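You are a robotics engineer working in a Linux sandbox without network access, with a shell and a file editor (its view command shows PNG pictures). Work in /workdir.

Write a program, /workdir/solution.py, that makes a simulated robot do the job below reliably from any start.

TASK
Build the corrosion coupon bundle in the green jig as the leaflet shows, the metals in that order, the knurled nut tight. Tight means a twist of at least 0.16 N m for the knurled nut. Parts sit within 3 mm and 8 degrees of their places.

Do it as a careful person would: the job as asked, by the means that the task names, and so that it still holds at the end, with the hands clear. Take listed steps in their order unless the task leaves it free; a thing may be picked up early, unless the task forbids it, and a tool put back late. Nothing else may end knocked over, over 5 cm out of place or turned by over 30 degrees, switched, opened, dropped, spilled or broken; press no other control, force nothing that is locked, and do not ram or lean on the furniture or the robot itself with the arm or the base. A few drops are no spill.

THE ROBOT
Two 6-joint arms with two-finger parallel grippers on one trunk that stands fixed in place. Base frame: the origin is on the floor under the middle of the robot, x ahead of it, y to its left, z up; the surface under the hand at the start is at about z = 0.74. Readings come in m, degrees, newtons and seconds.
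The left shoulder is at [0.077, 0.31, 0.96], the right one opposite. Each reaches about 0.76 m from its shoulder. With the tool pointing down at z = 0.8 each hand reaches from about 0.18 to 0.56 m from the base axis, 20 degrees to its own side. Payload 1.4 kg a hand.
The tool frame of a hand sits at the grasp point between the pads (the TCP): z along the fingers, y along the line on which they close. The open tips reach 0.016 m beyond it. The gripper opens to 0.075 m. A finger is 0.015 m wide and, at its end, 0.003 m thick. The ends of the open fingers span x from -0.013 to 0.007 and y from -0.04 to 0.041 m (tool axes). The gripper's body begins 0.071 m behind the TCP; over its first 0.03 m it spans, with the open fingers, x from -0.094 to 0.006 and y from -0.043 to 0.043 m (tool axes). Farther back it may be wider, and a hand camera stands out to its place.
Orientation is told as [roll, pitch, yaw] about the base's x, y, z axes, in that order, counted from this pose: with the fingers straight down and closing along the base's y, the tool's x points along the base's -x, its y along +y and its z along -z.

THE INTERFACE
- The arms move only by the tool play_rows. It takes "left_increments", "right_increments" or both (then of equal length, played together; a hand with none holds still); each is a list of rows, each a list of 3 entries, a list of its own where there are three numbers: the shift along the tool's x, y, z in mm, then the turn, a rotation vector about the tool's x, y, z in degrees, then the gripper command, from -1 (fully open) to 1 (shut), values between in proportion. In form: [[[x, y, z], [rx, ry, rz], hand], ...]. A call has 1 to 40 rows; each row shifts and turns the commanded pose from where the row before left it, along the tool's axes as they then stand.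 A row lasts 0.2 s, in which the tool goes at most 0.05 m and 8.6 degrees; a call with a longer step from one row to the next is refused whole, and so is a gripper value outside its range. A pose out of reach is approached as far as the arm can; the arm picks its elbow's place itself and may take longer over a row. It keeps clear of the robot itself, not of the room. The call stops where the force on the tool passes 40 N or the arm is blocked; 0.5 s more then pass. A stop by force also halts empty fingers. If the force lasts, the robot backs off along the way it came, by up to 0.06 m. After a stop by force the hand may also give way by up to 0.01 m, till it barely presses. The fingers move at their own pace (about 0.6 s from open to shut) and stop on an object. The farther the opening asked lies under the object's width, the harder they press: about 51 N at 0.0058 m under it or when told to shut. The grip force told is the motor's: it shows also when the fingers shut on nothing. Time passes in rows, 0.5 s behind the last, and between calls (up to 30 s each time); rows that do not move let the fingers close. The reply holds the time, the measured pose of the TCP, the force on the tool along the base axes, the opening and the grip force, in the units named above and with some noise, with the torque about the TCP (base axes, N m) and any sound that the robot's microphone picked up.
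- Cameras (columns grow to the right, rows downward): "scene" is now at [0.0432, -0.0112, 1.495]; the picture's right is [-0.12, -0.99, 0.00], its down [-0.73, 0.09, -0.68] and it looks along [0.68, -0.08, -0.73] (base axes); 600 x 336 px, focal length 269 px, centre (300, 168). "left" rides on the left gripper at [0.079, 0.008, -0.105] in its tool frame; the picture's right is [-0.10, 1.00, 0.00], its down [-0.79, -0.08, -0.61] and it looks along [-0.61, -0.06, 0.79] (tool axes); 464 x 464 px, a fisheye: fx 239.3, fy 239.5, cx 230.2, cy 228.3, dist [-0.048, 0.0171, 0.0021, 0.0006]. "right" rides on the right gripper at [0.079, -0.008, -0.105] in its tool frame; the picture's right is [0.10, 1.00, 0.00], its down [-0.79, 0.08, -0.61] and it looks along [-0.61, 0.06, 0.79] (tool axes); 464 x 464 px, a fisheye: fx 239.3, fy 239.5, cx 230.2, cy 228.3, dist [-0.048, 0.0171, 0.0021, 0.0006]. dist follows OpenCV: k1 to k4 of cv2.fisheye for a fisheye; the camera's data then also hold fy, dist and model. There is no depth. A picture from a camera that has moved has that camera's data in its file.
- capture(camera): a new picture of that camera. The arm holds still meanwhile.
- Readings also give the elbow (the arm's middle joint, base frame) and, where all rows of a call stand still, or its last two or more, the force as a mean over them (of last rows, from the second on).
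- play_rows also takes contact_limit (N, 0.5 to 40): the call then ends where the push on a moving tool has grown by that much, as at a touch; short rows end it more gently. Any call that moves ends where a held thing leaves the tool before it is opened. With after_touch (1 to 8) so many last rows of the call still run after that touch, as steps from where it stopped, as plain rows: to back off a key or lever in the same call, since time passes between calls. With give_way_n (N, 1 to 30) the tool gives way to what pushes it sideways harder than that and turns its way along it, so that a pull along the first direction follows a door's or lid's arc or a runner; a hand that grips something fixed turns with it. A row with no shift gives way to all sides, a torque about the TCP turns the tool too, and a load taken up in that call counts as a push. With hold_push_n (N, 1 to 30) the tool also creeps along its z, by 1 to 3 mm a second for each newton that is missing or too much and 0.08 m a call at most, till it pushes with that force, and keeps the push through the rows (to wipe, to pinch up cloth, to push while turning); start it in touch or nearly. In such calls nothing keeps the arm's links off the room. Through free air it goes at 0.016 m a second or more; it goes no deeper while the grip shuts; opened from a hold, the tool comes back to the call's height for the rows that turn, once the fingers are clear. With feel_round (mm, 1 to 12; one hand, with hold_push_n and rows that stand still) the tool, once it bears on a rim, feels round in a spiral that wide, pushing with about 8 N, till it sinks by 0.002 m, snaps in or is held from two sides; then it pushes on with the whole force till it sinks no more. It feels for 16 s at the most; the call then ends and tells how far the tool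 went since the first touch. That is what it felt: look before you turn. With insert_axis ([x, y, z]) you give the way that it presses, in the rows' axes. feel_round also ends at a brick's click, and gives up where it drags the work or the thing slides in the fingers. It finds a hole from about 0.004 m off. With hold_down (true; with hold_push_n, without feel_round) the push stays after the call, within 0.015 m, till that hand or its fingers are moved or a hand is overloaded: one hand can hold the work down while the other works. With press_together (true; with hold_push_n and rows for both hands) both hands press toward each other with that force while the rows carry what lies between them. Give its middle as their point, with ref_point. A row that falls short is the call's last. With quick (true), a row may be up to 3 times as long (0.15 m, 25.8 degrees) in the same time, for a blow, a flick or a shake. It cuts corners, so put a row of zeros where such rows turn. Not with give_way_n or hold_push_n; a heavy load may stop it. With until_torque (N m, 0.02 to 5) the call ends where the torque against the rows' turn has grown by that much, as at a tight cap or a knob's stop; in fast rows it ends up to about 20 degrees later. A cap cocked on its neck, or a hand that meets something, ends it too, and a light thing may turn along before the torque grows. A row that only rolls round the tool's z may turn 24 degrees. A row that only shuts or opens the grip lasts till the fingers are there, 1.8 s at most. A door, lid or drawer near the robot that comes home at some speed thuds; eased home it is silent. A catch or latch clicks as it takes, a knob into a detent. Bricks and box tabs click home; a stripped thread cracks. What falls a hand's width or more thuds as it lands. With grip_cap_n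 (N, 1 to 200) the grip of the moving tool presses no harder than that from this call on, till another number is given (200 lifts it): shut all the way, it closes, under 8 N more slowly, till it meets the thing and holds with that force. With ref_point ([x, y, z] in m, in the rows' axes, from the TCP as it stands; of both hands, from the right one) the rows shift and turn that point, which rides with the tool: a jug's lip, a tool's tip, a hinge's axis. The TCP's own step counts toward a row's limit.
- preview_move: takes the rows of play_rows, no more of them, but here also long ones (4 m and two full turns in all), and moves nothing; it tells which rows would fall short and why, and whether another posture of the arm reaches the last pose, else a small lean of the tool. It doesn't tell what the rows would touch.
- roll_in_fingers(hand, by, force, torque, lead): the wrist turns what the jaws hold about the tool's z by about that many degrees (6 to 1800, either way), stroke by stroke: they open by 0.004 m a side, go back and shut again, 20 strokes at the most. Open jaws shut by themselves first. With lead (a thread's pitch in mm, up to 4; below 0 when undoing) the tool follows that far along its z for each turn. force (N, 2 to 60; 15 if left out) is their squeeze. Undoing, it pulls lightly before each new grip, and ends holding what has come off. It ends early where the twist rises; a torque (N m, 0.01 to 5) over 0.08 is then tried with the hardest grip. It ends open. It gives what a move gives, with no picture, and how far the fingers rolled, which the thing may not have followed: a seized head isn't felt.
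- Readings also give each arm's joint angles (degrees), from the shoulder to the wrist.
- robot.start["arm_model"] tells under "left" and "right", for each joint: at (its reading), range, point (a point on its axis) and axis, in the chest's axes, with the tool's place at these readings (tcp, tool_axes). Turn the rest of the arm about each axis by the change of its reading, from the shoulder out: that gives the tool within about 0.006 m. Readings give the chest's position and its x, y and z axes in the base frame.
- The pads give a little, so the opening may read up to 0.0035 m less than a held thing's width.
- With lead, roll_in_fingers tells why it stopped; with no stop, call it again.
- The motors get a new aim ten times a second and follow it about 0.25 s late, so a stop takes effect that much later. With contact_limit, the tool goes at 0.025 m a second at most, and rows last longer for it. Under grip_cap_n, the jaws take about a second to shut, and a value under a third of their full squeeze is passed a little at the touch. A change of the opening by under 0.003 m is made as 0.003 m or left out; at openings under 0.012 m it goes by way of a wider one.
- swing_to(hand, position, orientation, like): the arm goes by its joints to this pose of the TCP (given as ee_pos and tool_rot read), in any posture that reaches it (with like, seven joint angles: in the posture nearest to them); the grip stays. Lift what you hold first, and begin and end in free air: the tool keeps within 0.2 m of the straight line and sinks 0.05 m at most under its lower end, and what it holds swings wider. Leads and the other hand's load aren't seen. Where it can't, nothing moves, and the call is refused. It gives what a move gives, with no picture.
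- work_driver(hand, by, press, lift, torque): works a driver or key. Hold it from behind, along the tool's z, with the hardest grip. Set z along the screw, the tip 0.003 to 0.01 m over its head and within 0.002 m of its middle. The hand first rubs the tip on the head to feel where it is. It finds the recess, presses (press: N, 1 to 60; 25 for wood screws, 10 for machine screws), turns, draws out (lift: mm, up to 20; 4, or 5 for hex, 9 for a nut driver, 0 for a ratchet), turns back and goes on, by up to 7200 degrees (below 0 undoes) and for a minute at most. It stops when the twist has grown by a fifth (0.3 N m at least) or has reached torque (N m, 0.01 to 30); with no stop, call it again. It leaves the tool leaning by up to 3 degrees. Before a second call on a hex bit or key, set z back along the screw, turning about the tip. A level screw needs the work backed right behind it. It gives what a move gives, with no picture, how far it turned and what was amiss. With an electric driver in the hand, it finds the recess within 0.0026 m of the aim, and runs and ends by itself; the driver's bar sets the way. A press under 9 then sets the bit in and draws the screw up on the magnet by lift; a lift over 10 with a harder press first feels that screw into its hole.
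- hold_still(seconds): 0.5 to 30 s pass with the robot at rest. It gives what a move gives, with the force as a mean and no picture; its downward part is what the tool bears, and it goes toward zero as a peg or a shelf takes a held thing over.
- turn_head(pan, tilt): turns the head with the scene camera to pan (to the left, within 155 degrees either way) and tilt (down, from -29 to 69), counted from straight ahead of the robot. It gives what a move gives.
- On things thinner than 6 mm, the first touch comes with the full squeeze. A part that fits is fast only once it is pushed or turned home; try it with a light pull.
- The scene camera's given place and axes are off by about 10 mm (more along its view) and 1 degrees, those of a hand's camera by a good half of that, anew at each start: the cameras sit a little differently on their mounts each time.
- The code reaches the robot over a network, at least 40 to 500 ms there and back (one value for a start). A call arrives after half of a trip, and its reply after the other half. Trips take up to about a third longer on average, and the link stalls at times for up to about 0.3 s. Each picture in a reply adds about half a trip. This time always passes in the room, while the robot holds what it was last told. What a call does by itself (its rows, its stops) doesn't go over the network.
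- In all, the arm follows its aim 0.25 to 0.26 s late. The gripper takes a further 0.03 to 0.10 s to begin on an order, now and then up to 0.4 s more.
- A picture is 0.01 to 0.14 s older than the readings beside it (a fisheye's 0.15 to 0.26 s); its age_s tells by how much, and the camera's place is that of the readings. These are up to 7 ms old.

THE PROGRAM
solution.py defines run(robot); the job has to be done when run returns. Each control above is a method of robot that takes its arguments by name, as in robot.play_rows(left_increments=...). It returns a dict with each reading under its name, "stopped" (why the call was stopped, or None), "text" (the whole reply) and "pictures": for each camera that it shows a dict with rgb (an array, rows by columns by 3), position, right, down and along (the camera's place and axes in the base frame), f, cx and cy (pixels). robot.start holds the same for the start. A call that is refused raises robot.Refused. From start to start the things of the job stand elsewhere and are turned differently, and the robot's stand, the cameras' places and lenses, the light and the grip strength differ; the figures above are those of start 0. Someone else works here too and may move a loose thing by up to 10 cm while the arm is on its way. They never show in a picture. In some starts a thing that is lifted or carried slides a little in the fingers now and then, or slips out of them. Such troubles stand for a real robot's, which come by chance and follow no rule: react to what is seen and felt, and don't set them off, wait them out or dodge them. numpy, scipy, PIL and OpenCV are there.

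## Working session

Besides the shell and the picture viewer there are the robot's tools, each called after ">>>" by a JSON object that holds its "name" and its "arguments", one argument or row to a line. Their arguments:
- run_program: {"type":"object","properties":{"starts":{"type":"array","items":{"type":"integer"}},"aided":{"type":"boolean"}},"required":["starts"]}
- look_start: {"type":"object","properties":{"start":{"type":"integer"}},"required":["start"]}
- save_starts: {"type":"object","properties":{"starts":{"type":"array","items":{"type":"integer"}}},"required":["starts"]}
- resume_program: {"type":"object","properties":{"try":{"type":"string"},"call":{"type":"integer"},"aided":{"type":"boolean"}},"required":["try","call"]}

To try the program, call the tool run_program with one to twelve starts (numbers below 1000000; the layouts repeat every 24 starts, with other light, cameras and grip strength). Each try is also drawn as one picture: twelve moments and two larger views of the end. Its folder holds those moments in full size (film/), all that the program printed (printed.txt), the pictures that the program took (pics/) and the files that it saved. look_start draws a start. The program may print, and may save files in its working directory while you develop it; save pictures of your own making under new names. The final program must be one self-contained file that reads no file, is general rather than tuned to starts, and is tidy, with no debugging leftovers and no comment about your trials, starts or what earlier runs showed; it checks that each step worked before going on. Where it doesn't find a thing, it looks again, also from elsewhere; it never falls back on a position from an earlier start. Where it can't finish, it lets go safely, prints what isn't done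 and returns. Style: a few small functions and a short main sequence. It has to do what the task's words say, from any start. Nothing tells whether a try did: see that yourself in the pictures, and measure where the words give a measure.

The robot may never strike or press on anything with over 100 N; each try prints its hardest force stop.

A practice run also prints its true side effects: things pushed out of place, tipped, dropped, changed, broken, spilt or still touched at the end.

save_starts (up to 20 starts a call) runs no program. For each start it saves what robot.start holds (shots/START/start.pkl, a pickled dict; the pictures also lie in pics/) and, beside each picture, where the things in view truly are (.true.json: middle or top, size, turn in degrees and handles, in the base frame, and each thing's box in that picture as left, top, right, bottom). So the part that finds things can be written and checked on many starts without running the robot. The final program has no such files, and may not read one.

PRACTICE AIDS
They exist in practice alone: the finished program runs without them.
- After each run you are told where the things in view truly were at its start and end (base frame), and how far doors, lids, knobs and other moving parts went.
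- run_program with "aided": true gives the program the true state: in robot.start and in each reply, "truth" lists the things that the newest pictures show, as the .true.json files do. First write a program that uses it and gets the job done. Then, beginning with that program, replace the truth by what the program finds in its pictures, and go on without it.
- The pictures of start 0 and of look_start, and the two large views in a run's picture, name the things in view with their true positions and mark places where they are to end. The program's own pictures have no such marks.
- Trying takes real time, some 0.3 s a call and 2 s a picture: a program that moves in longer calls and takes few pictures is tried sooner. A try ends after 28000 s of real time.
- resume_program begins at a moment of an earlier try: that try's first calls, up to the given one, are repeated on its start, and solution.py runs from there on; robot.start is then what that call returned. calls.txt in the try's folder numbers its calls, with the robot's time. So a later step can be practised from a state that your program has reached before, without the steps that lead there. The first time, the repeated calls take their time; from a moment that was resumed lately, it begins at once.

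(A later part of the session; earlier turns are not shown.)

>>> {"name": "run_program", "arguments": {
  "starts": [73,75,85,78,80,81,83,84,86,87,89,92],
  "aided": true
}}

```text
start 73: the program ran to its end; ended at 1251 s after 562 calls; force stops 0; side effects: none; picture: runs/025_start73/film.png
truly, at the start (base frame, m): tie rod middle [0.511, -0.125, 0.79], turned -90.0 degrees; end plate middle [0.511, -0.185, 0.766], turned 0.0 degrees; copper coupon middle [0.511, 0.235, 0.766], turned 0.0 degrees; spacer middle [0.521, -0.468, 0.744], turned 165.0 degrees; lead coupon middle [0.511, 0.119, 0.766], turned 0.0 degrees; spacer middle [0.427, -0.085, 0.744], turned 135.0 degrees; brass coupon middle [0.511, 0.351, 0.766], turned 0.0 degrees; iron coupon middle [0.511, 0.177, 0.766], turned 0.0 degrees; spacer middle [0.41, 0.012, 0.744], turned 55.0 degrees; aluminium coupon middle [0.511, 0.293, 0.766], turned 0.0 degrees; end plate middle [0.511, -0.243, 0.766], turned 0.0 degrees; knurled nut middle [0.398, -0.283, 0.746], turned -117.0 degrees
truly, at the end (base frame, m): tie rod middle [0.505, 0.0, 0.795], turned -94.0 degrees; end plate middle [0.505, 0.0, 0.762], turned -89.0 degrees; spacer middle [0.505, 0.0, 0.811], turned -143.0 degrees; copper coupon middle [0.505, 0.0, 0.773], turned 91.0 degrees; lead coupon middle [0.505, 0.0, 0.784], turned 92.0 degrees; brass coupon middle [0.505, 0.0, 0.795], turned -87.0 degrees; iron coupon middle [0.505, 0.0, 0.806], turned 92.0 degrees; spacer middle [0.505, 0.0, 0.8], turned 20.0 degrees; aluminium coupon middle [0.505, 0.0, 0.817], turned 92.0 degrees; spacer middle [0.504, 0.0, 0.823], turned 51.0 degrees; end plate middle [0.505, 0.0, 0.828], turned -87.0 degrees; knurled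 nut middle [0.505, 0.0, 0.837], turned -83.0 degrees
The bundle is built and the nut is tight.
calls 563 real s 3036 cpu 124

start 75: the program ran to its end; ended at 1277 s after 547 calls; force stops 0; side effects: none; picture: runs/025_start75/film.png
truly, at the start (base frame, m): tie rod middle [0.511, -0.075, 0.79], turned -90.0 degrees; end plate middle [0.511, -0.135, 0.766], turned 0.0 degrees; copper coupon middle [0.511, 0.285, 0.766], turned 0.0 degrees; spacer middle [0.463, 0.112, 0.744], turned -14.0 degrees; lead coupon middle [0.511, 0.169, 0.766], turned 0.0 degrees; spacer middle [0.365, -0.243, 0.744], turned -146.0 degrees; brass coupon middle [0.511, 0.401, 0.766], turned 0.0 degrees; spacer middle [0.415, 0.022, 0.744], turned 67.0 degrees; iron coupon middle [0.511, 0.227, 0.766], turned 0.0 degrees; spacer middle [0.363, 0.063, 0.744], turned 147.0 degrees; aluminium coupon middle [0.511, 0.343, 0.766], turned 0.0 degrees; spacer middle [0.39, 0.235, 0.744], turned 154.0 degrees; end plate middle [0.511, -0.193, 0.766], turned 0.0 degrees; knurled nut middle [0.3, -0.19, 0.746], turned -98.0 degrees
truly, at the end (base frame, m): end plate middle [0.505, 0.05, 0.762], turned -89.0 degrees; copper coupon middle [0.505, 0.05, 0.773], turned 93.0 degrees; lead coupon middle [0.505, 0.05, 0.784], turned 91.0 degrees; brass coupon middle [0.505, 0.05, 0.795], turned -88.0 degrees; iron coupon middle [0.505, 0.05, 0.806], turned 92.0 degrees; aluminium coupon middle [0.505, 0.05, 0.817], turned -88.0 degrees; end plate middle [0.505, 0.05, 0.828], turned -89.0 degrees; knurled nut middle [0.505, 0.05, 0.837], turned -64.0 degrees
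The bundle is built and the nut is tight.
calls 548 real s 2702 cpu 101

start 85: the program ran to its end; ended at 1294 s after 662 calls; force stops 0; side effects: none; picture: runs/025_start85/film.png
truly, at the start (base frame, m): tie rod middle [0.511, -0.225, 0.79], turned -90.0 degrees; end plate middle [0.511, -0.285, 0.766], turned 0.0 degrees; copper coupon middle [0.511, 0.135, 0.766], turned 0.0 degrees; lead coupon middle [0.511, 0.019, 0.766], turned 0.0 degrees; spacer middle [0.444, -0.156, 0.744], turned 104.0 degrees; brass coupon middle [0.511, 0.251, 0.766], turned 0.0 degrees; spacer middle [0.316, 0.19, 0.744], turned -173.0 degrees; iron coupon middle [0.511, 0.077, 0.766], turned 0.0 degrees; spacer middle [0.421, 0.267, 0.744], turned 157.0 degrees; aluminium coupon middle [0.511, 0.193, 0.766], turned 0.0 degrees; end plate middle [0.511, -0.343, 0.766], turned 0.0 degrees; knurled nut middle [0.779, -0.332, 0.746], turned -2.0 degrees
truly, at the end (base frame, m): tie rod middle [0.505, -0.1, 0.795], turned -94.0 degrees; end plate middle [0.505, -0.1, 0.762], turned -90.0 degrees; copper coupon middle [0.505, -0.1, 0.773], turned 91.0 degrees; lead coupon middle [0.505, -0.1, 0.784], turned 91.0 degrees; brass coupon middle [0.505, -0.1, 0.795], turned 91.0 degrees; iron coupon middle [0.505, -0.1, 0.806], turned -89.0 degrees; spacer middle [0.505, -0.1, 0.823], turned 114.0 degrees; aluminium coupon middle [0.505, -0.1, 0.817], turned 91.0 degrees; end plate middle [0.505, -0.1, 0.828], turned 88.0 degrees; knurled nut middle [0.505, -0.1, 0.837], turned -13.0 degrees
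The bundle is built and the nut is tight.
calls 663 real s 2527 cpu 160

start 78: the program ran to its end; ended at 1044 s after 535 calls; force stops 0; side effects: none; picture: runs/025_start78/film.png
truly, at the start (base frame, m): tie rod middle [0.511, -0.225, 0.79], turned -90.0 degrees; end plate middle [0.511, -0.285, 0.766], turned 0.0 degrees; copper coupon middle [0.511, 0.135, 0.766], turned 0.0 degrees; lead coupon middle [0.511, 0.019, 0.766], turned 0.0 degrees; brass coupon middle [0.511, 0.251, 0.766], turned 0.0 degrees; spacer middle [0.35, 0.166, 0.744], turned -149.0 degrees; iron coupon middle [0.511, 0.077, 0.766], turned 0.0 degrees; aluminium coupon middle [0.511, 0.193, 0.766], turned 0.0 degrees; spacer middle [0.403, -0.082, 0.744], turned 175.0 degrees; end plate middle [0.511, -0.343, 0.766], turned 0.0 degrees; knurled nut middle [0.447, -0.494, 0.746], turned -168.0 degrees
truly, at the end (base frame, m): end plate middle [0.505, -0.1, 0.762], turned -90.0 degrees; copper coupon middle [0.505, -0.1, 0.773], turned 90.0 degrees; lead coupon middle [0.505, -0.1, 0.784], turned 90.0 degrees; brass coupon middle [0.505, -0.1, 0.795], turned 91.0 degrees; iron coupon middle [0.505, -0.1, 0.806], turned 91.0 degrees; aluminium coupon middle [0.505, -0.1, 0.817], turned 90.0 degrees; end plate middle [0.511, -0.343, 0.766], turned 0.0 degrees; knurled nut middle [0.447, -0.494, 0.746], turned -168.0 degrees
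Not done: no spacer was found where the fingers can take it. Built in so far: tie rod, end plate, spacer, copper coupon, spacer, lead coupon, spacer, brass coupon, spacer, iron coupon, spacer, aluminium coupon.
calls 536 real s 1364 cpu 174

start 80: the program ran to its end; ended at 1489 s after 732 calls; force stops 0; side effects: none; picture: runs/025_start80/film.png
truly, at the start (base frame, m): tie rod middle [0.511, -0.275, 0.79], turned -90.0 degrees; end plate middle [0.511, -0.335, 0.766], turned 0.0 degrees; spacer middle [0.438, -0.217, 0.744], turned 75.0 degrees; copper coupon middle [0.511, 0.085, 0.766], turned 0.0 degrees; spacer middle [0.398, -0.221, 0.744], turned 120.0 degrees; lead coupon middle [0.511, -0.031, 0.766], turned 0.0 degrees; brass coupon middle [0.511, 0.201, 0.766], turned 0.0 degrees; iron coupon middle [0.511, 0.027, 0.766], turned 0.0 degrees; aluminium coupon middle [0.511, 0.143, 0.766], turned 0.0 degrees; spacer middle [0.589, -0.197, 0.744], turned 23.0 degrees; end plate middle [0.511, -0.393, 0.766], turned 0.0 degrees; knurled nut middle [0.47, -0.595, 0.746], turned -3.0 degrees
truly, at the end (base frame, m): tie rod middle [0.505, -0.15, 0.795], turned -94.0 degrees; end plate middle [0.505, -0.15, 0.762], turned 88.0 degrees; copper coupon middle [0.505, -0.15, 0.773], turned 89.0 degrees; lead coupon middle [0.505, -0.15, 0.784], turned 90.0 degrees; brass coupon middle [0.505, -0.15, 0.795], turned 90.0 degrees; iron coupon middle [0.505, -0.15, 0.806], turned 91.0 degrees; spacer middle [0.505, -0.15, 0.823], turned -7.0 degrees; aluminium coupon middle [0.505, -0.15, 0.817], turned 91.0 degrees; end plate middle [0.505, -0.151, 0.828], turned 92.0 degrees; knurled nut middle [0.505, -0.15, 0.837],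 turned 30.0 degrees
The bundle is built and the nut is tight.
calls 733 real s 2661 cpu 208

start 81: the program ran to its end; ended at 1565 s after 699 calls; force stops 0; side effects: none; picture: runs/025_start81/film.png
truly, at the start (base frame, m): tie rod middle [0.511, -0.225, 0.79], turned -90.0 degrees; end plate middle [0.511, -0.285, 0.766], turned 0.0 degrees; copper coupon middle [0.511, 0.135, 0.766], turned 0.0 degrees; lead coupon middle [0.511, 0.019, 0.766], turned 0.0 degrees; brass coupon middle [0.511, 0.251, 0.766], turned 0.0 degrees; spacer middle [0.429, 0.307, 0.744], turned 153.0 degrees; iron coupon middle [0.511, 0.077, 0.766], turned 0.0 degrees; aluminium coupon middle [0.511, 0.193, 0.766], turned 0.0 degrees; spacer middle [0.497, 0.345, 0.744], turned 108.0 degrees; end plate middle [0.511, -0.343, 0.766], turned 0.0 degrees; knurled nut middle [0.324, -0.216, 0.746], turned 101.0 degrees
truly, at the end (base frame, m): end plate middle [0.505, -0.1, 0.762], turned -90.0 degrees; copper coupon middle [0.505, -0.101, 0.773], turned 90.0 degrees; lead coupon middle [0.505, -0.1, 0.784], turned -89.0 degrees; brass coupon middle [0.505, -0.1, 0.795], turned 91.0 degrees; iron coupon middle [0.505, -0.1, 0.806], turned -88.0 degrees; aluminium coupon middle [0.505, -0.1, 0.817], turned 92.0 degrees; end plate middle [0.505, -0.1, 0.828], turned 92.0 degrees; knurled nut middle [0.505, -0.1, 0.837], turned 121.0 degrees
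The bundle is built and the nut is tight.
calls 700 real s 2959 cpu 184

start 83: the program ran to its end; ended at 892 s after 384 calls; force stops 0; side effects: none; picture: runs/025_start83/film.png
truly, at the start (base frame, m): tie rod middle [0.511, -0.175, 0.79], turned -90.0 degrees; end plate middle [0.511, -0.235, 0.766], turned 0.0 degrees; copper coupon middle [0.511, 0.185, 0.766], turned 0.0 degrees; spacer middle [0.407, -0.445, 0.744], turned -162.0 degrees; lead coupon middle [0.511, 0.069, 0.766], turned 0.0 degrees; brass coupon middle [0.511, 0.301, 0.766], turned 0.0 degrees; spacer middle [0.361, 0.288, 0.744], turned -102.0 degrees; iron coupon middle [0.511, 0.127, 0.766], turned 0.0 degrees; aluminium coupon middle [0.511, 0.243, 0.766], turned 0.0 degrees; end plate middle [0.511, -0.293, 0.766], turned 0.0 degrees; knurled nut middle [0.357, -0.339, 0.746], turned 143.0 degrees
truly, at the end (base frame, m): tie rod middle [0.505, -0.05, 0.795], turned -90.0 degrees; end plate middle [0.505, -0.05, 0.762], turned -90.0 degrees; copper coupon middle [0.505, -0.05, 0.773], turned 89.0 degrees; lead coupon middle [0.505, -0.05, 0.784], turned 91.0 degrees; brass coupon middle [0.505, -0.051, 0.795], turned 90.0 degrees; iron coupon middle [0.505, -0.05, 0.806], turned 90.0 degrees; aluminium coupon middle [0.505, -0.051, 0.817], turned 90.0 degrees; end plate middle [0.511, -0.293, 0.766], turned 0.0 degrees; knurled nut middle [0.357, -0.339, 0.746], turned 143.0 degrees
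Not done: no spacer was found where the fingers can take it. Built in so far: tie rod, end plate, spacer, copper coupon, spacer, lead coupon, spacer, brass coupon, spacer, iron coupon, spacer, aluminium coupon.
calls 385 real s 1147 cpu 153

start 84: the program ran to its end; ended at 1241 s after 628 calls; force stops 0; side effects: none; picture: runs/025_start84/film.png
truly, at the start (base frame, m): tie rod middle [0.511, -0.225, 0.79], turned -90.0 degrees; end plate middle [0.511, -0.285, 0.766], turned 0.0 degrees; copper coupon middle [0.511, 0.135, 0.766], turned 0.0 degrees; lead coupon middle [0.511, 0.019, 0.766], turned 0.0 degrees; brass coupon middle [0.511, 0.251, 0.766], turned 0.0 degrees; spacer middle [0.398, 0.142, 0.744], turned 108.0 degrees; iron coupon middle [0.511, 0.077, 0.766], turned 0.0 degrees; aluminium coupon middle [0.511, 0.193, 0.766], turned 0.0 degrees; spacer middle [0.381, 0.223, 0.744], turned 17.0 degrees; end plate middle [0.511, -0.343, 0.766], turned 0.0 degrees; knurled nut middle [0.406, -0.088, 0.746], turned 104.0 degrees
truly, at the end (base frame, m): tie rod middle [0.505, -0.1, 0.795], turned -94.0 degrees; end plate middle [0.505, -0.1, 0.762], turned 91.0 degrees; copper coupon middle [0.505, -0.1, 0.773], turned 91.0 degrees; lead coupon middle [0.505, -0.1, 0.784], turned 92.0 degrees; brass coupon middle [0.505, -0.1, 0.795], turned 91.0 degrees; iron coupon middle [0.505, -0.1, 0.806], turned 91.0 degrees; spacer middle [0.505, -0.1, 0.823], turned 132.0 degrees; aluminium coupon middle [0.505, -0.1, 0.817], turned 91.0 degrees; end plate middle [0.505, -0.1, 0.828], turned 92.0 degrees; knurled nut middle [0.505, -0.1, 0.837], turned 80.0 degrees
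The bundle is built and the nut is tight.
calls 629 real s 2465 cpu 158

start 86: the program ran to its end; ended at 1468 s after 728 calls; force stops 0; side effects: none; picture: runs/025_start86/film.png
truly, at the start (base frame, m): tie rod middle [0.511, -0.225, 0.79], turned -90.0 degrees; end plate middle [0.511, -0.285, 0.766], turned 0.0 degrees; spacer middle [0.385, -0.356, 0.744], turned 38.0 degrees; copper coupon middle [0.511, 0.135, 0.766], turned 0.0 degrees; lead coupon middle [0.511, 0.019, 0.766], turned 0.0 degrees; brass coupon middle [0.511, 0.251, 0.766], turned 0.0 degrees; iron coupon middle [0.511, 0.077, 0.766], turned 0.0 degrees; spacer middle [0.398, 0.121, 0.744], turned 55.0 degrees; aluminium coupon middle [0.511, 0.193, 0.766], turned 0.0 degrees; end plate middle [0.511, -0.343, 0.766], turned 0.0 degrees; knurled nut middle [0.636, -0.244, 0.746], turned -78.0 degrees
truly, at the end (base frame, m): end plate middle [0.505, -0.1, 0.762], turned -90.0 degrees; spacer middle [0.505, -0.1, 0.767], turned 58.0 degrees; copper coupon middle [0.505, -0.1, 0.773], turned 91.0 degrees; spacer middle [0.505, -0.1, 0.823], turned -137.0 degrees; lead coupon middle [0.505, -0.1, 0.784], turned 91.0 degrees; spacer middle [0.505, -0.101, 0.778], turned 72.0 degrees; brass coupon middle [0.505, -0.1, 0.795], turned 92.0 degrees; spacer middle [0.505, -0.1, 0.8], turned -66.0 degrees; iron coupon middle [0.505, -0.1, 0.806], turned 92.0 degrees; spacer middle [0.505, -0.1, 0.789], turned 13.0 degrees; aluminium coupon middle [0.505, -0.1, 0.817], turned 91.0 degrees; end plate middle [0.506, -0.1, 0.828], turned 86.0 degrees; knurled nut middle [0.505, -0.1, 0.837], turned -46.0 degrees
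The bundle is built and the nut is tight.
calls 729 real s 2737 cpu 242

start 87: the program ran to its end; ended at 1343 s after 695 calls; force stops 0; side effects: none; picture: runs/025_start87/film.png
truly, at the start (base frame, m): tie rod middle [0.511, -0.225, 0.79], turned -90.0 degrees; end plate middle [0.511, -0.285, 0.766], turned 0.0 degrees; spacer middle [0.38, -0.37, 0.744], turned -9.0 degrees; copper coupon middle [0.511, 0.135, 0.766], turned 0.0 degrees; lead coupon middle [0.511, 0.019, 0.766], turned 0.0 degrees; spacer middle [0.451, -0.472, 0.744], turned 148.0 degrees; brass coupon middle [0.511, 0.251, 0.766], turned 0.0 degrees; iron coupon middle [0.511, 0.077, 0.766], turned 0.0 degrees; spacer middle [0.464, 0.319, 0.744], turned 158.0 degrees; aluminium coupon middle [0.511, 0.193, 0.766], turned 0.0 degrees; end plate middle [0.511, -0.343, 0.766], turned 0.0 degrees; knurled nut middle [0.422, -0.156, 0.746], turned 98.0 degrees
truly, at the end (base frame, m): tie rod middle [0.505, -0.1, 0.795], turned -94.0 degrees; end plate middle [0.505, -0.1, 0.762], turned 88.0 degrees; copper coupon middle [0.505, -0.1, 0.773], turned 90.0 degrees; lead coupon middle [0.505, -0.1, 0.784], turned 91.0 degrees; brass coupon middle [0.505, -0.1, 0.795], turned 91.0 degrees; iron coupon middle [0.505, -0.1, 0.806], turned -88.0 degrees; spacer middle [0.505, -0.1, 0.823], turned 117.0 degrees; aluminium coupon middle [0.505, -0.1, 0.817], turned 92.0 degrees; end plate middle [0.504, -0.1, 0.828], turned 94.0 degrees; knurled nut middle [0.505, -0.1, 0.837], turned 85.0 degrees
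The bundle is built and the nut is tight.
calls 696 real s 2766 cpu 149

start 89: the program ran to its end; ended at 704 s after 314 calls; force stops 0; side effects: none; picture: runs/025_start89/film.png
truly, at the start (base frame, m): tie rod middle [0.511, -0.175, 0.79], turned -90.0 degrees; end plate middle [0.511, -0.235, 0.766], turned 0.0 degrees; copper coupon middle [0.511, 0.185, 0.766], turned 0.0 degrees; spacer middle [0.402, -0.436, 0.744], turned -86.0 degrees; lead coupon middle [0.511, 0.069, 0.766], turned 0.0 degrees; spacer middle [0.334, -0.023, 0.744], turned -111.0 degrees; brass coupon middle [0.511, 0.301, 0.766], turned 0.0 degrees; iron coupon middle [0.511, 0.127, 0.766], turned 0.0 degrees; aluminium coupon middle [0.511, 0.243, 0.766], turned 0.0 degrees; end plate middle [0.511, -0.293, 0.766], turned 0.0 degrees; knurled nut middle [0.597, -0.285, 0.746], turned 174.0 degrees
truly, at the end (base frame, m): tie rod middle [0.505, -0.05, 0.795], turned -90.0 degrees; end plate middle [0.505, -0.05, 0.762], turned -90.0 degrees; copper coupon middle [0.505, -0.05, 0.773], turned 90.0 degrees; lead coupon middle [0.505, -0.051, 0.784], turned 90.0 degrees; brass coupon middle [0.495, 0.27, 0.756], turned 22.0 degrees; iron coupon middle [0.511, 0.127, 0.766], turned 0.0 degrees; aluminium coupon middle [0.497, 0.259, 0.759], turned 32.0 degrees; end plate middle [0.511, -0.293, 0.766], turned 0.0 degrees; knurled nut middle [0.597, -0.285, 0.746], turned 174.0 degrees
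Not done: no brass coupon was found where the fingers can take it. Built in so far: tie rod, end plate, spacer, copper coupon, spacer, lead coupon, spacer.
calls 315 real s 870 cpu 136

start 92: the program ran to its end; ended at 1193 s after 553 calls; force stops 0; side effects: none; picture: runs/025_start92/film.png
truly, at the start (base frame, m): tie rod middle [0.511, -0.175, 0.79], turned -90.0 degrees; end plate middle [0.511, -0.235, 0.766], turned 0.0 degrees; spacer middle [0.66, -0.429, 0.744], turned -126.0 degrees; copper coupon middle [0.511, 0.185, 0.766], turned 0.0 degrees; lead coupon middle [0.511, 0.069, 0.766], turned 0.0 degrees; spacer middle [0.412, -0.087, 0.744], turned 164.0 degrees; brass coupon middle [0.511, 0.301, 0.766], turned 0.0 degrees; iron coupon middle [0.511, 0.127, 0.766], turned 0.0 degrees; aluminium coupon middle [0.511, 0.243, 0.766], turned 0.0 degrees; end plate middle [0.511, -0.293, 0.766], turned 0.0 degrees; knurled nut middle [0.403, -0.453, 0.746], turned -51.0 degrees
truly, at the end (base frame, m): tie rod middle [0.505, -0.05, 0.795], turned -94.0 degrees; end plate middle [0.505, -0.05, 0.762], turned -89.0 degrees; copper coupon middle [0.505, -0.05, 0.773], turned 90.0 degrees; lead coupon middle [0.505, -0.05, 0.784], turned 92.0 degrees; brass coupon middle [0.505, -0.05, 0.795], turned 92.0 degrees; iron coupon middle [0.505, -0.05, 0.806], turned 93.0 degrees; spacer middle [0.505, -0.05, 0.823], turned -101.0 degrees; aluminium coupon middle [0.505, -0.05, 0.817], turned 93.0 degrees; end plate middle [0.505, -0.05, 0.828], turned 92.0 degrees; knurled nut middle [0.505, -0.05, 0.837], turned 8.0 degrees
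The bundle is built and the nut is tight.
calls 554 real s 2368 cpu 124
```

```bash
cd /workdir; for s in 73 75 85 78 80 81 83 84 86 87 89 92; do echo "=== $s"; grep -E "INJECT|STILL|SEARCH|FOUND|FAILED|BLOCKED|GONE|LOST|BROKEN|TROUBLE|Error|NUT" runs/025_start$s/notes.txt | grep -v "twist\b.*grown\|torque" | cut -c1-200; done
```

```text
=== 73
[409] BROKEN OFF stopped in row 3 (right hand): the force on the tool changed by as much as was asked; the commanded pose now lies on the row's line, as far along as the tool got [ -2.3   1.6 102.6] [
[430] BLOCKED [ 3.5  2.  -0.4]
[559] NUT 0.2775 [-0.1 -0.3 89.9] 0.8484848484848485 true-est knurl [0.1 0.3 0.6] tilt 0
=== 75
[133] BROKEN OFF stopped in row 6 (left hand): the force on the tool changed by as much as was asked; the commanded pose now lies on the row's line, as far along as the tool got [ -3.6   1.3 102.6] [3
[281] BLOCKED [ 4.2 -2.4 -0.4]
[340] BLOCKED [ 1.1 -0.3 -0.4]
[427] BLOCKED [ 2.1 -1.4 -0.5]
[544] NUT 0.34500000000000003 [ 0.   0.1 90.5] 0.8636363636363636 true-est knurl [-0.  -0.1  0. ] tilt 0
=== 85
[110] BLOCKED [ 4.9  2.1 -0.6]
[230] BLOCKED [-0.6 -0.  -0.5]
[308] BLOCKED [-0.2  0.2 -0.5]
[490] BLOCKED [-0.4  0.3 -0.4]
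[659] NUT 0.30000000000000004 [ 0.6 -0.5 90.4] 0.803030303030303 true-est knurl [-0.6  0.5  0.1] tilt 0
=== 78
[61] BLOCKED [-2.5 -0.6 -0.4]
[91] BLOCKED [ 1.1  2.7 -0.4]
[100] BLOCKED [ 0.1  0.3 -0.4]
[105] BLOCKED [ 0.3 -0.2 -0.5]
[115] BLOCKED [-1.7  0.1 -0.6]
[154] BLOCKED [ 1.8  2.1 -0.5]
[282] BROKEN OFF stopped in row 6 (right hand): the force on the tool changed by as much as was asked; the commanded pose now lies on the row's line, as far along as the tool got [ -1.2  -0.4 106.5] [
[532] TROUBLE no spacer was found where the fingers can take it
=== 80
[197] BROKEN OFF stopped in row 21 (right hand): the held thing left the tool; the commanded pose is now the measured one [-147.4  136.5   51.5] [ 42.1  40.6  92.9  40.1  78.  -47.3]
[197] LOST lead coupon 0.0 [-147.4  136.5   51.5]
[229] STILL 0.24
[229] SEARCH 0.46 [-124.  137.    1.] 0.45 [-124.  137.    1.]
[229] FOUND lead coupon [-123.8  137.1    1.5] axis [  0.   0. 100.] 
[246] BLOCKED [-0.3  1.4 -0.3]
[358] BROKEN OFF stopped in row 5 (right hand): the held thing left the tool; the commanded pose is now the measured one [  1.5 168.7 154.8] [ 29.3  57.4  41.7  61.8  60.1 -54.6]
[358] LOST iron coupon 0.0 [  1.5 168.7 154.8]
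[390] STILL 0.23
[390] SEARCH 0.48 [  4. 207.  14.] 0.46 [  4. 207.  14.]
[390] FOUND iron coupon [  3.9 207.2  15.5] axis [  0.   0. 100.] true-est iron  [ 0.1 -0.2  0.5] tilt 0
[729] NUT 0.30000000000000004 [-0.5  0.3 91.2] 0.8636363636363636 true-est knurl [ 0.5 -0.3 -0.7] tilt 0
=== 81
[280] BLOCKED [-0.5  0.3 -0.6]
[286] BLOCKED [ 0.2  0.3 -0.6]
[553] BLOCKED [ 0.1  0.  -0.6]
[559] BLOCKED [ 0.4  0.5 -0.6]
[565] BLOCKED [-0.5 -0.2 -0.4]
[696] NUT 0.3075 [ 0.4 -1.1 90.9] 0.803030303030303 true-est knurl [-0.4  1.1 -0.4] tilt 0
=== 83
[179] BLOCKED [ 9.4 -3.7  0. ]
[381] TROUBLE no spacer was found where the fingers can take it
=== 84
[625] NUT 0.28500000000000003 [ 0.6 -0.8 90.2] 0.8181818181818182 true-est knurl [-0.6  0.8  0.3] tilt 0
=== 86
[86] BLOCKED [ 1.3  0.6 -0.1]
[150] BROKEN OFF stopped in row 7 (right hand): the held thing left the tool; the commanded pose is now the measured one [-96.   80.5 151.6] [38.1 41.7 66.5 64.1 99.3 37.5]
[150] LOST copper coupon 0.0 [-96.   80.5 151.6]
[182] STILL 0.89
[182] SEARCH 0.37 [-159.  108.    1.] 0.36 [-159.  108.    1.] 0.36 [-159.  108.    1.] 0.36 [-159.  108.    1.]
[182] FOUND copper coupon [-159.1  108.3    1.5] axis [  0.   0. 100.] 
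[725] NUT 0.30000000000000004 [ 0.9 -0.9 90. ] 0.8636363636363636 true-est knurl [-0.9  0.9  0.5] tilt 0
=== 87
[348] BLOCKED [ 3.5  1.2 -0.9]
[353] BLOCKED [ 3.2  1.3 -0.7]
[359] BLOCKED [ 4.9  1.3 -0.7]
[368] BLOCKED [ 3.9  1.4 -0.6]
[374] BLOCKED [ 5.5  1.6 -0.7]
[381] BLOCKED [ 3.6  1.8 -0.6]
[390] BLOCKED [ 3.5  1.5 -0.6]
[395] BLOCKED [ 5.1  1.4 -0.6]
[400] BLOCKED [ 4.8  1.8 -0.6]
[409] BLOCKED [ 4.3  1.7 -0.6]
[416] BLOCKED [ 5.1  2.  -0.6]
[420] BLOCKED [ 4.1  2.2 -0.6]
[429] BLOCKED [ 4.6  2.2 -0.7]
[434] BLOCKED [ 4.   1.3 -0.6]
[692] NUT 0.29750000000000004 [ 1.4 -0.9 89.6] 0.7727272727272727 true-est knurl [-1.5  0.9  0.9] tilt 0
=== 89
[157] BLOCKED [ 1.2  0.9 -0.4]
[238] BROKEN OFF stopped in row 5 (left hand): the held thing left the tool; the commanded pose is now the measured one [  9.3 347.1 148.5] [ -3.4  43.2  65.4  71.5  64.6 -93.3]
[238] LOST brass coupon 0.0 [  9.3 347.1 148.5]
[269] STILL 0.24
[269] SEARCH 0.04 [ -8. 309.  20.] 0.04 [ -8. 309.  19.] 0.04 [ -8. 309.  20.] 0.04 [ -8. 309.  20.]
[311] TROUBLE no brass coupon was found where the fingers can take it
=== 92
[108] BLOCKED [3.3 0.4 1.2]
[550] NUT 0.29000000000000004 [ 0.3 -0.9 90.6] 0.8636363636363636 true-est knurl [-0.3  0.9 -0.1] tilt 0
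```

```bash
cd /workdir && for s in 78 83; do echo "=== $s"; grep -E "stock|PLAN|FERRY|put down" runs/025_start$s/notes.txt | cut -c1-150; done
```

```text
=== 78
[42] stock spacer [-154.6  265.7   -0. ] 2 0.9
[42] stock spacer [-101.1   17.8   -0. ] 2 0.87
[42] stock spacer [108.9 313.7   0. ] 2 0.95
[42] stock spacer [111.4   4.3  -0. ] 2 0.95
[42] stock spacer [184.   82.7  -0. ] 2 0.94
[42] stock knurled nut [ -58.1 -393.5    0.2] 2 0.77
[42] stock spacer [  87.  -115.7    0. ] 2 0.95
[42] PLAN tie rod [   6. -125.    3.] right 10 lean/yaw/end [ 6. 15. 75.] 6 False
[71] PLAN end plate [   6. -185.   24.] right 118 lean/yaw/end [ 9. 90.  0.] 51 False
[127] PLAN spacer [-101.2   18.5    0.6] right 12 lean/yaw/end [ 9. 45.  0.] 14 True
[164] FERRY copper coupon [  6. 235.  24.] left 106 lean/yaw/end [  6. -90.   0.] 51 False
[183] put down [-0.5  0.5  2.4  6.1 -1.   1.3] 7.9 [ -0.  -0. 100.]
[185] PLAN copper coupon [-127.7   84.1    0. ] right 15 lean/yaw/end [ 9. -0.  0.] 51 True
[211] PLAN spacer [  87.1 -115.8   -0.2] right 17 lean/yaw/end [15. 15.  0.] 14 True
[237] FERRY lead coupon [  6. 119.  24.] left 111 lean/yaw/end [ 12. -90.   0.] 51 False
[256] put down [-1.2  0.5  2.3  3.9  2.8  0.9] 6.6 [  0.  -0. 100.]
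[258] PLAN lead coupon [-128.4   84.     0. ] right 15 lean/yaw/end [ 9.  -2.3  0. ] 51 True
[285] PLAN spacer [-155.2  265.8    0.9] right 20 lean/yaw/end [18. 60.  0.] 14 True
[310] FERRY brass coupon [  6. 351.  24.] left 107 lean/yaw/end [  6. -90.   0.] 51 False
[327] put down [ 2.3  1.1  3.1  0.8 -3.  -1.5] 6.6 [ -0.   0. 100.]
[329] PLAN brass coupon [-124.8   84.7    0. ] right 15 lean/yaw/end [ 9.  -0.6  0. ] 51 True
[349] PLAN spacer [111.3   4.3   0.1] right 34 lean/yaw/end [30. 45.  0.] 14 True
[374] FERRY iron coupon [  6. 177.  24.] left 105 lean/yaw/end [  6. -90.   0.] 51 False
[389] put down [0.1 2.6 2.4 6.2 5.4 2.4] 5.4 [  1.  -1. 100.]
[391] PLAN iron coupon [-127.1   86.2    0. ] right 15 lean/yaw/end [ 9.  -0.1  0. ] 51 True
[422] PLAN spacer [109.1 313.6  -0. ] left 36 lean/yaw/end [ 30. -15. -45.] 14 True
[449] FERRY aluminium coupon [  6. 293.  24.] left 106 lean/yaw/end [  6. -90.   0.] 51 False
[465] put down [ 0.6  0.6  2.2  7.3 -1.3  2.4] 8.5 [ -0.  -0. 100.]
[467] PLAN aluminium coupon [-126.6   84.2    0. ] right 15 lean/yaw/end [9.  0.1 0. ] 51 True
=== 83
[42] stock spacer [-143.3  338.8    0.1] 2 0.9
[42] stock spacer [142.3 420.    0.1] 2 0.93
[42] stock spacer [188.7 138.1   0. ] 2 0.89
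[42] stock spacer [ -97.4 -394.9   -0. ] 2 0.79
[42] stock knurled nut [-147.3 -289.3   -0. ] 2 0.91
[42] stock spacer [  54.1 -309.3    0. ] 2 0.94
[42] stock spacer [ 173.9 -304.8   -0.1] 2 0.9
[42] PLAN tie rod [   6. -125.    3.] right 13 lean/yaw/end [12. 15. 15.] 6 False
[66] PLAN end plate [   6. -185.   24.] right 121 lean/yaw/end [12. 90.  0.] 51 False
[87] PLAN spacer [ -97.2 -395.6   -0.3] right 17 lean/yaw/end [ 12. -15.   0.] 14 True
[110] PLAN copper coupon [  6. 235.  24.] left 142 lean/yaw/end [ 33. -90.   0.] 51 False
[133] PLAN spacer [  54.7 -309.8   -0.2] right 17 lean/yaw/end [12. -0.  0.] 14 True
[160] PLAN lead coupon [  6. 119.  24.] left 141 lean/yaw/end [ 33. -90.   0.] 51 False
[190] PLAN spacer [-144.1  338.5    0.7] left 37 lean/yaw/end [ 30.  -0. -15.] 14 True
[215] PLAN brass coupon [  6. 351.  24.] left 143 lean/yaw/end [ 33. -90.   0.] 51 False
[238] PLAN spacer [143.4 420.4   0.1] left 37 lean/yaw/end [ 30.  -0. -15.] 14 True
[263] PLAN iron coupon [  6. 177.  24.] left 142 lean/yaw/end [ 33. -90.   0.] 51 False
[289] PLAN spacer [ 173.8 -304.8   -0.1] right 38 lean/yaw/end [33. -0.  0.] 14 True
[315] PLAN aluminium coupon [  6. 293.  24.] left 143 lean/yaw/end [ 33. -90.   0.] 51 False
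[381] stock spacer [ -60.7 -174.8   -0. ] 2 0.51
```

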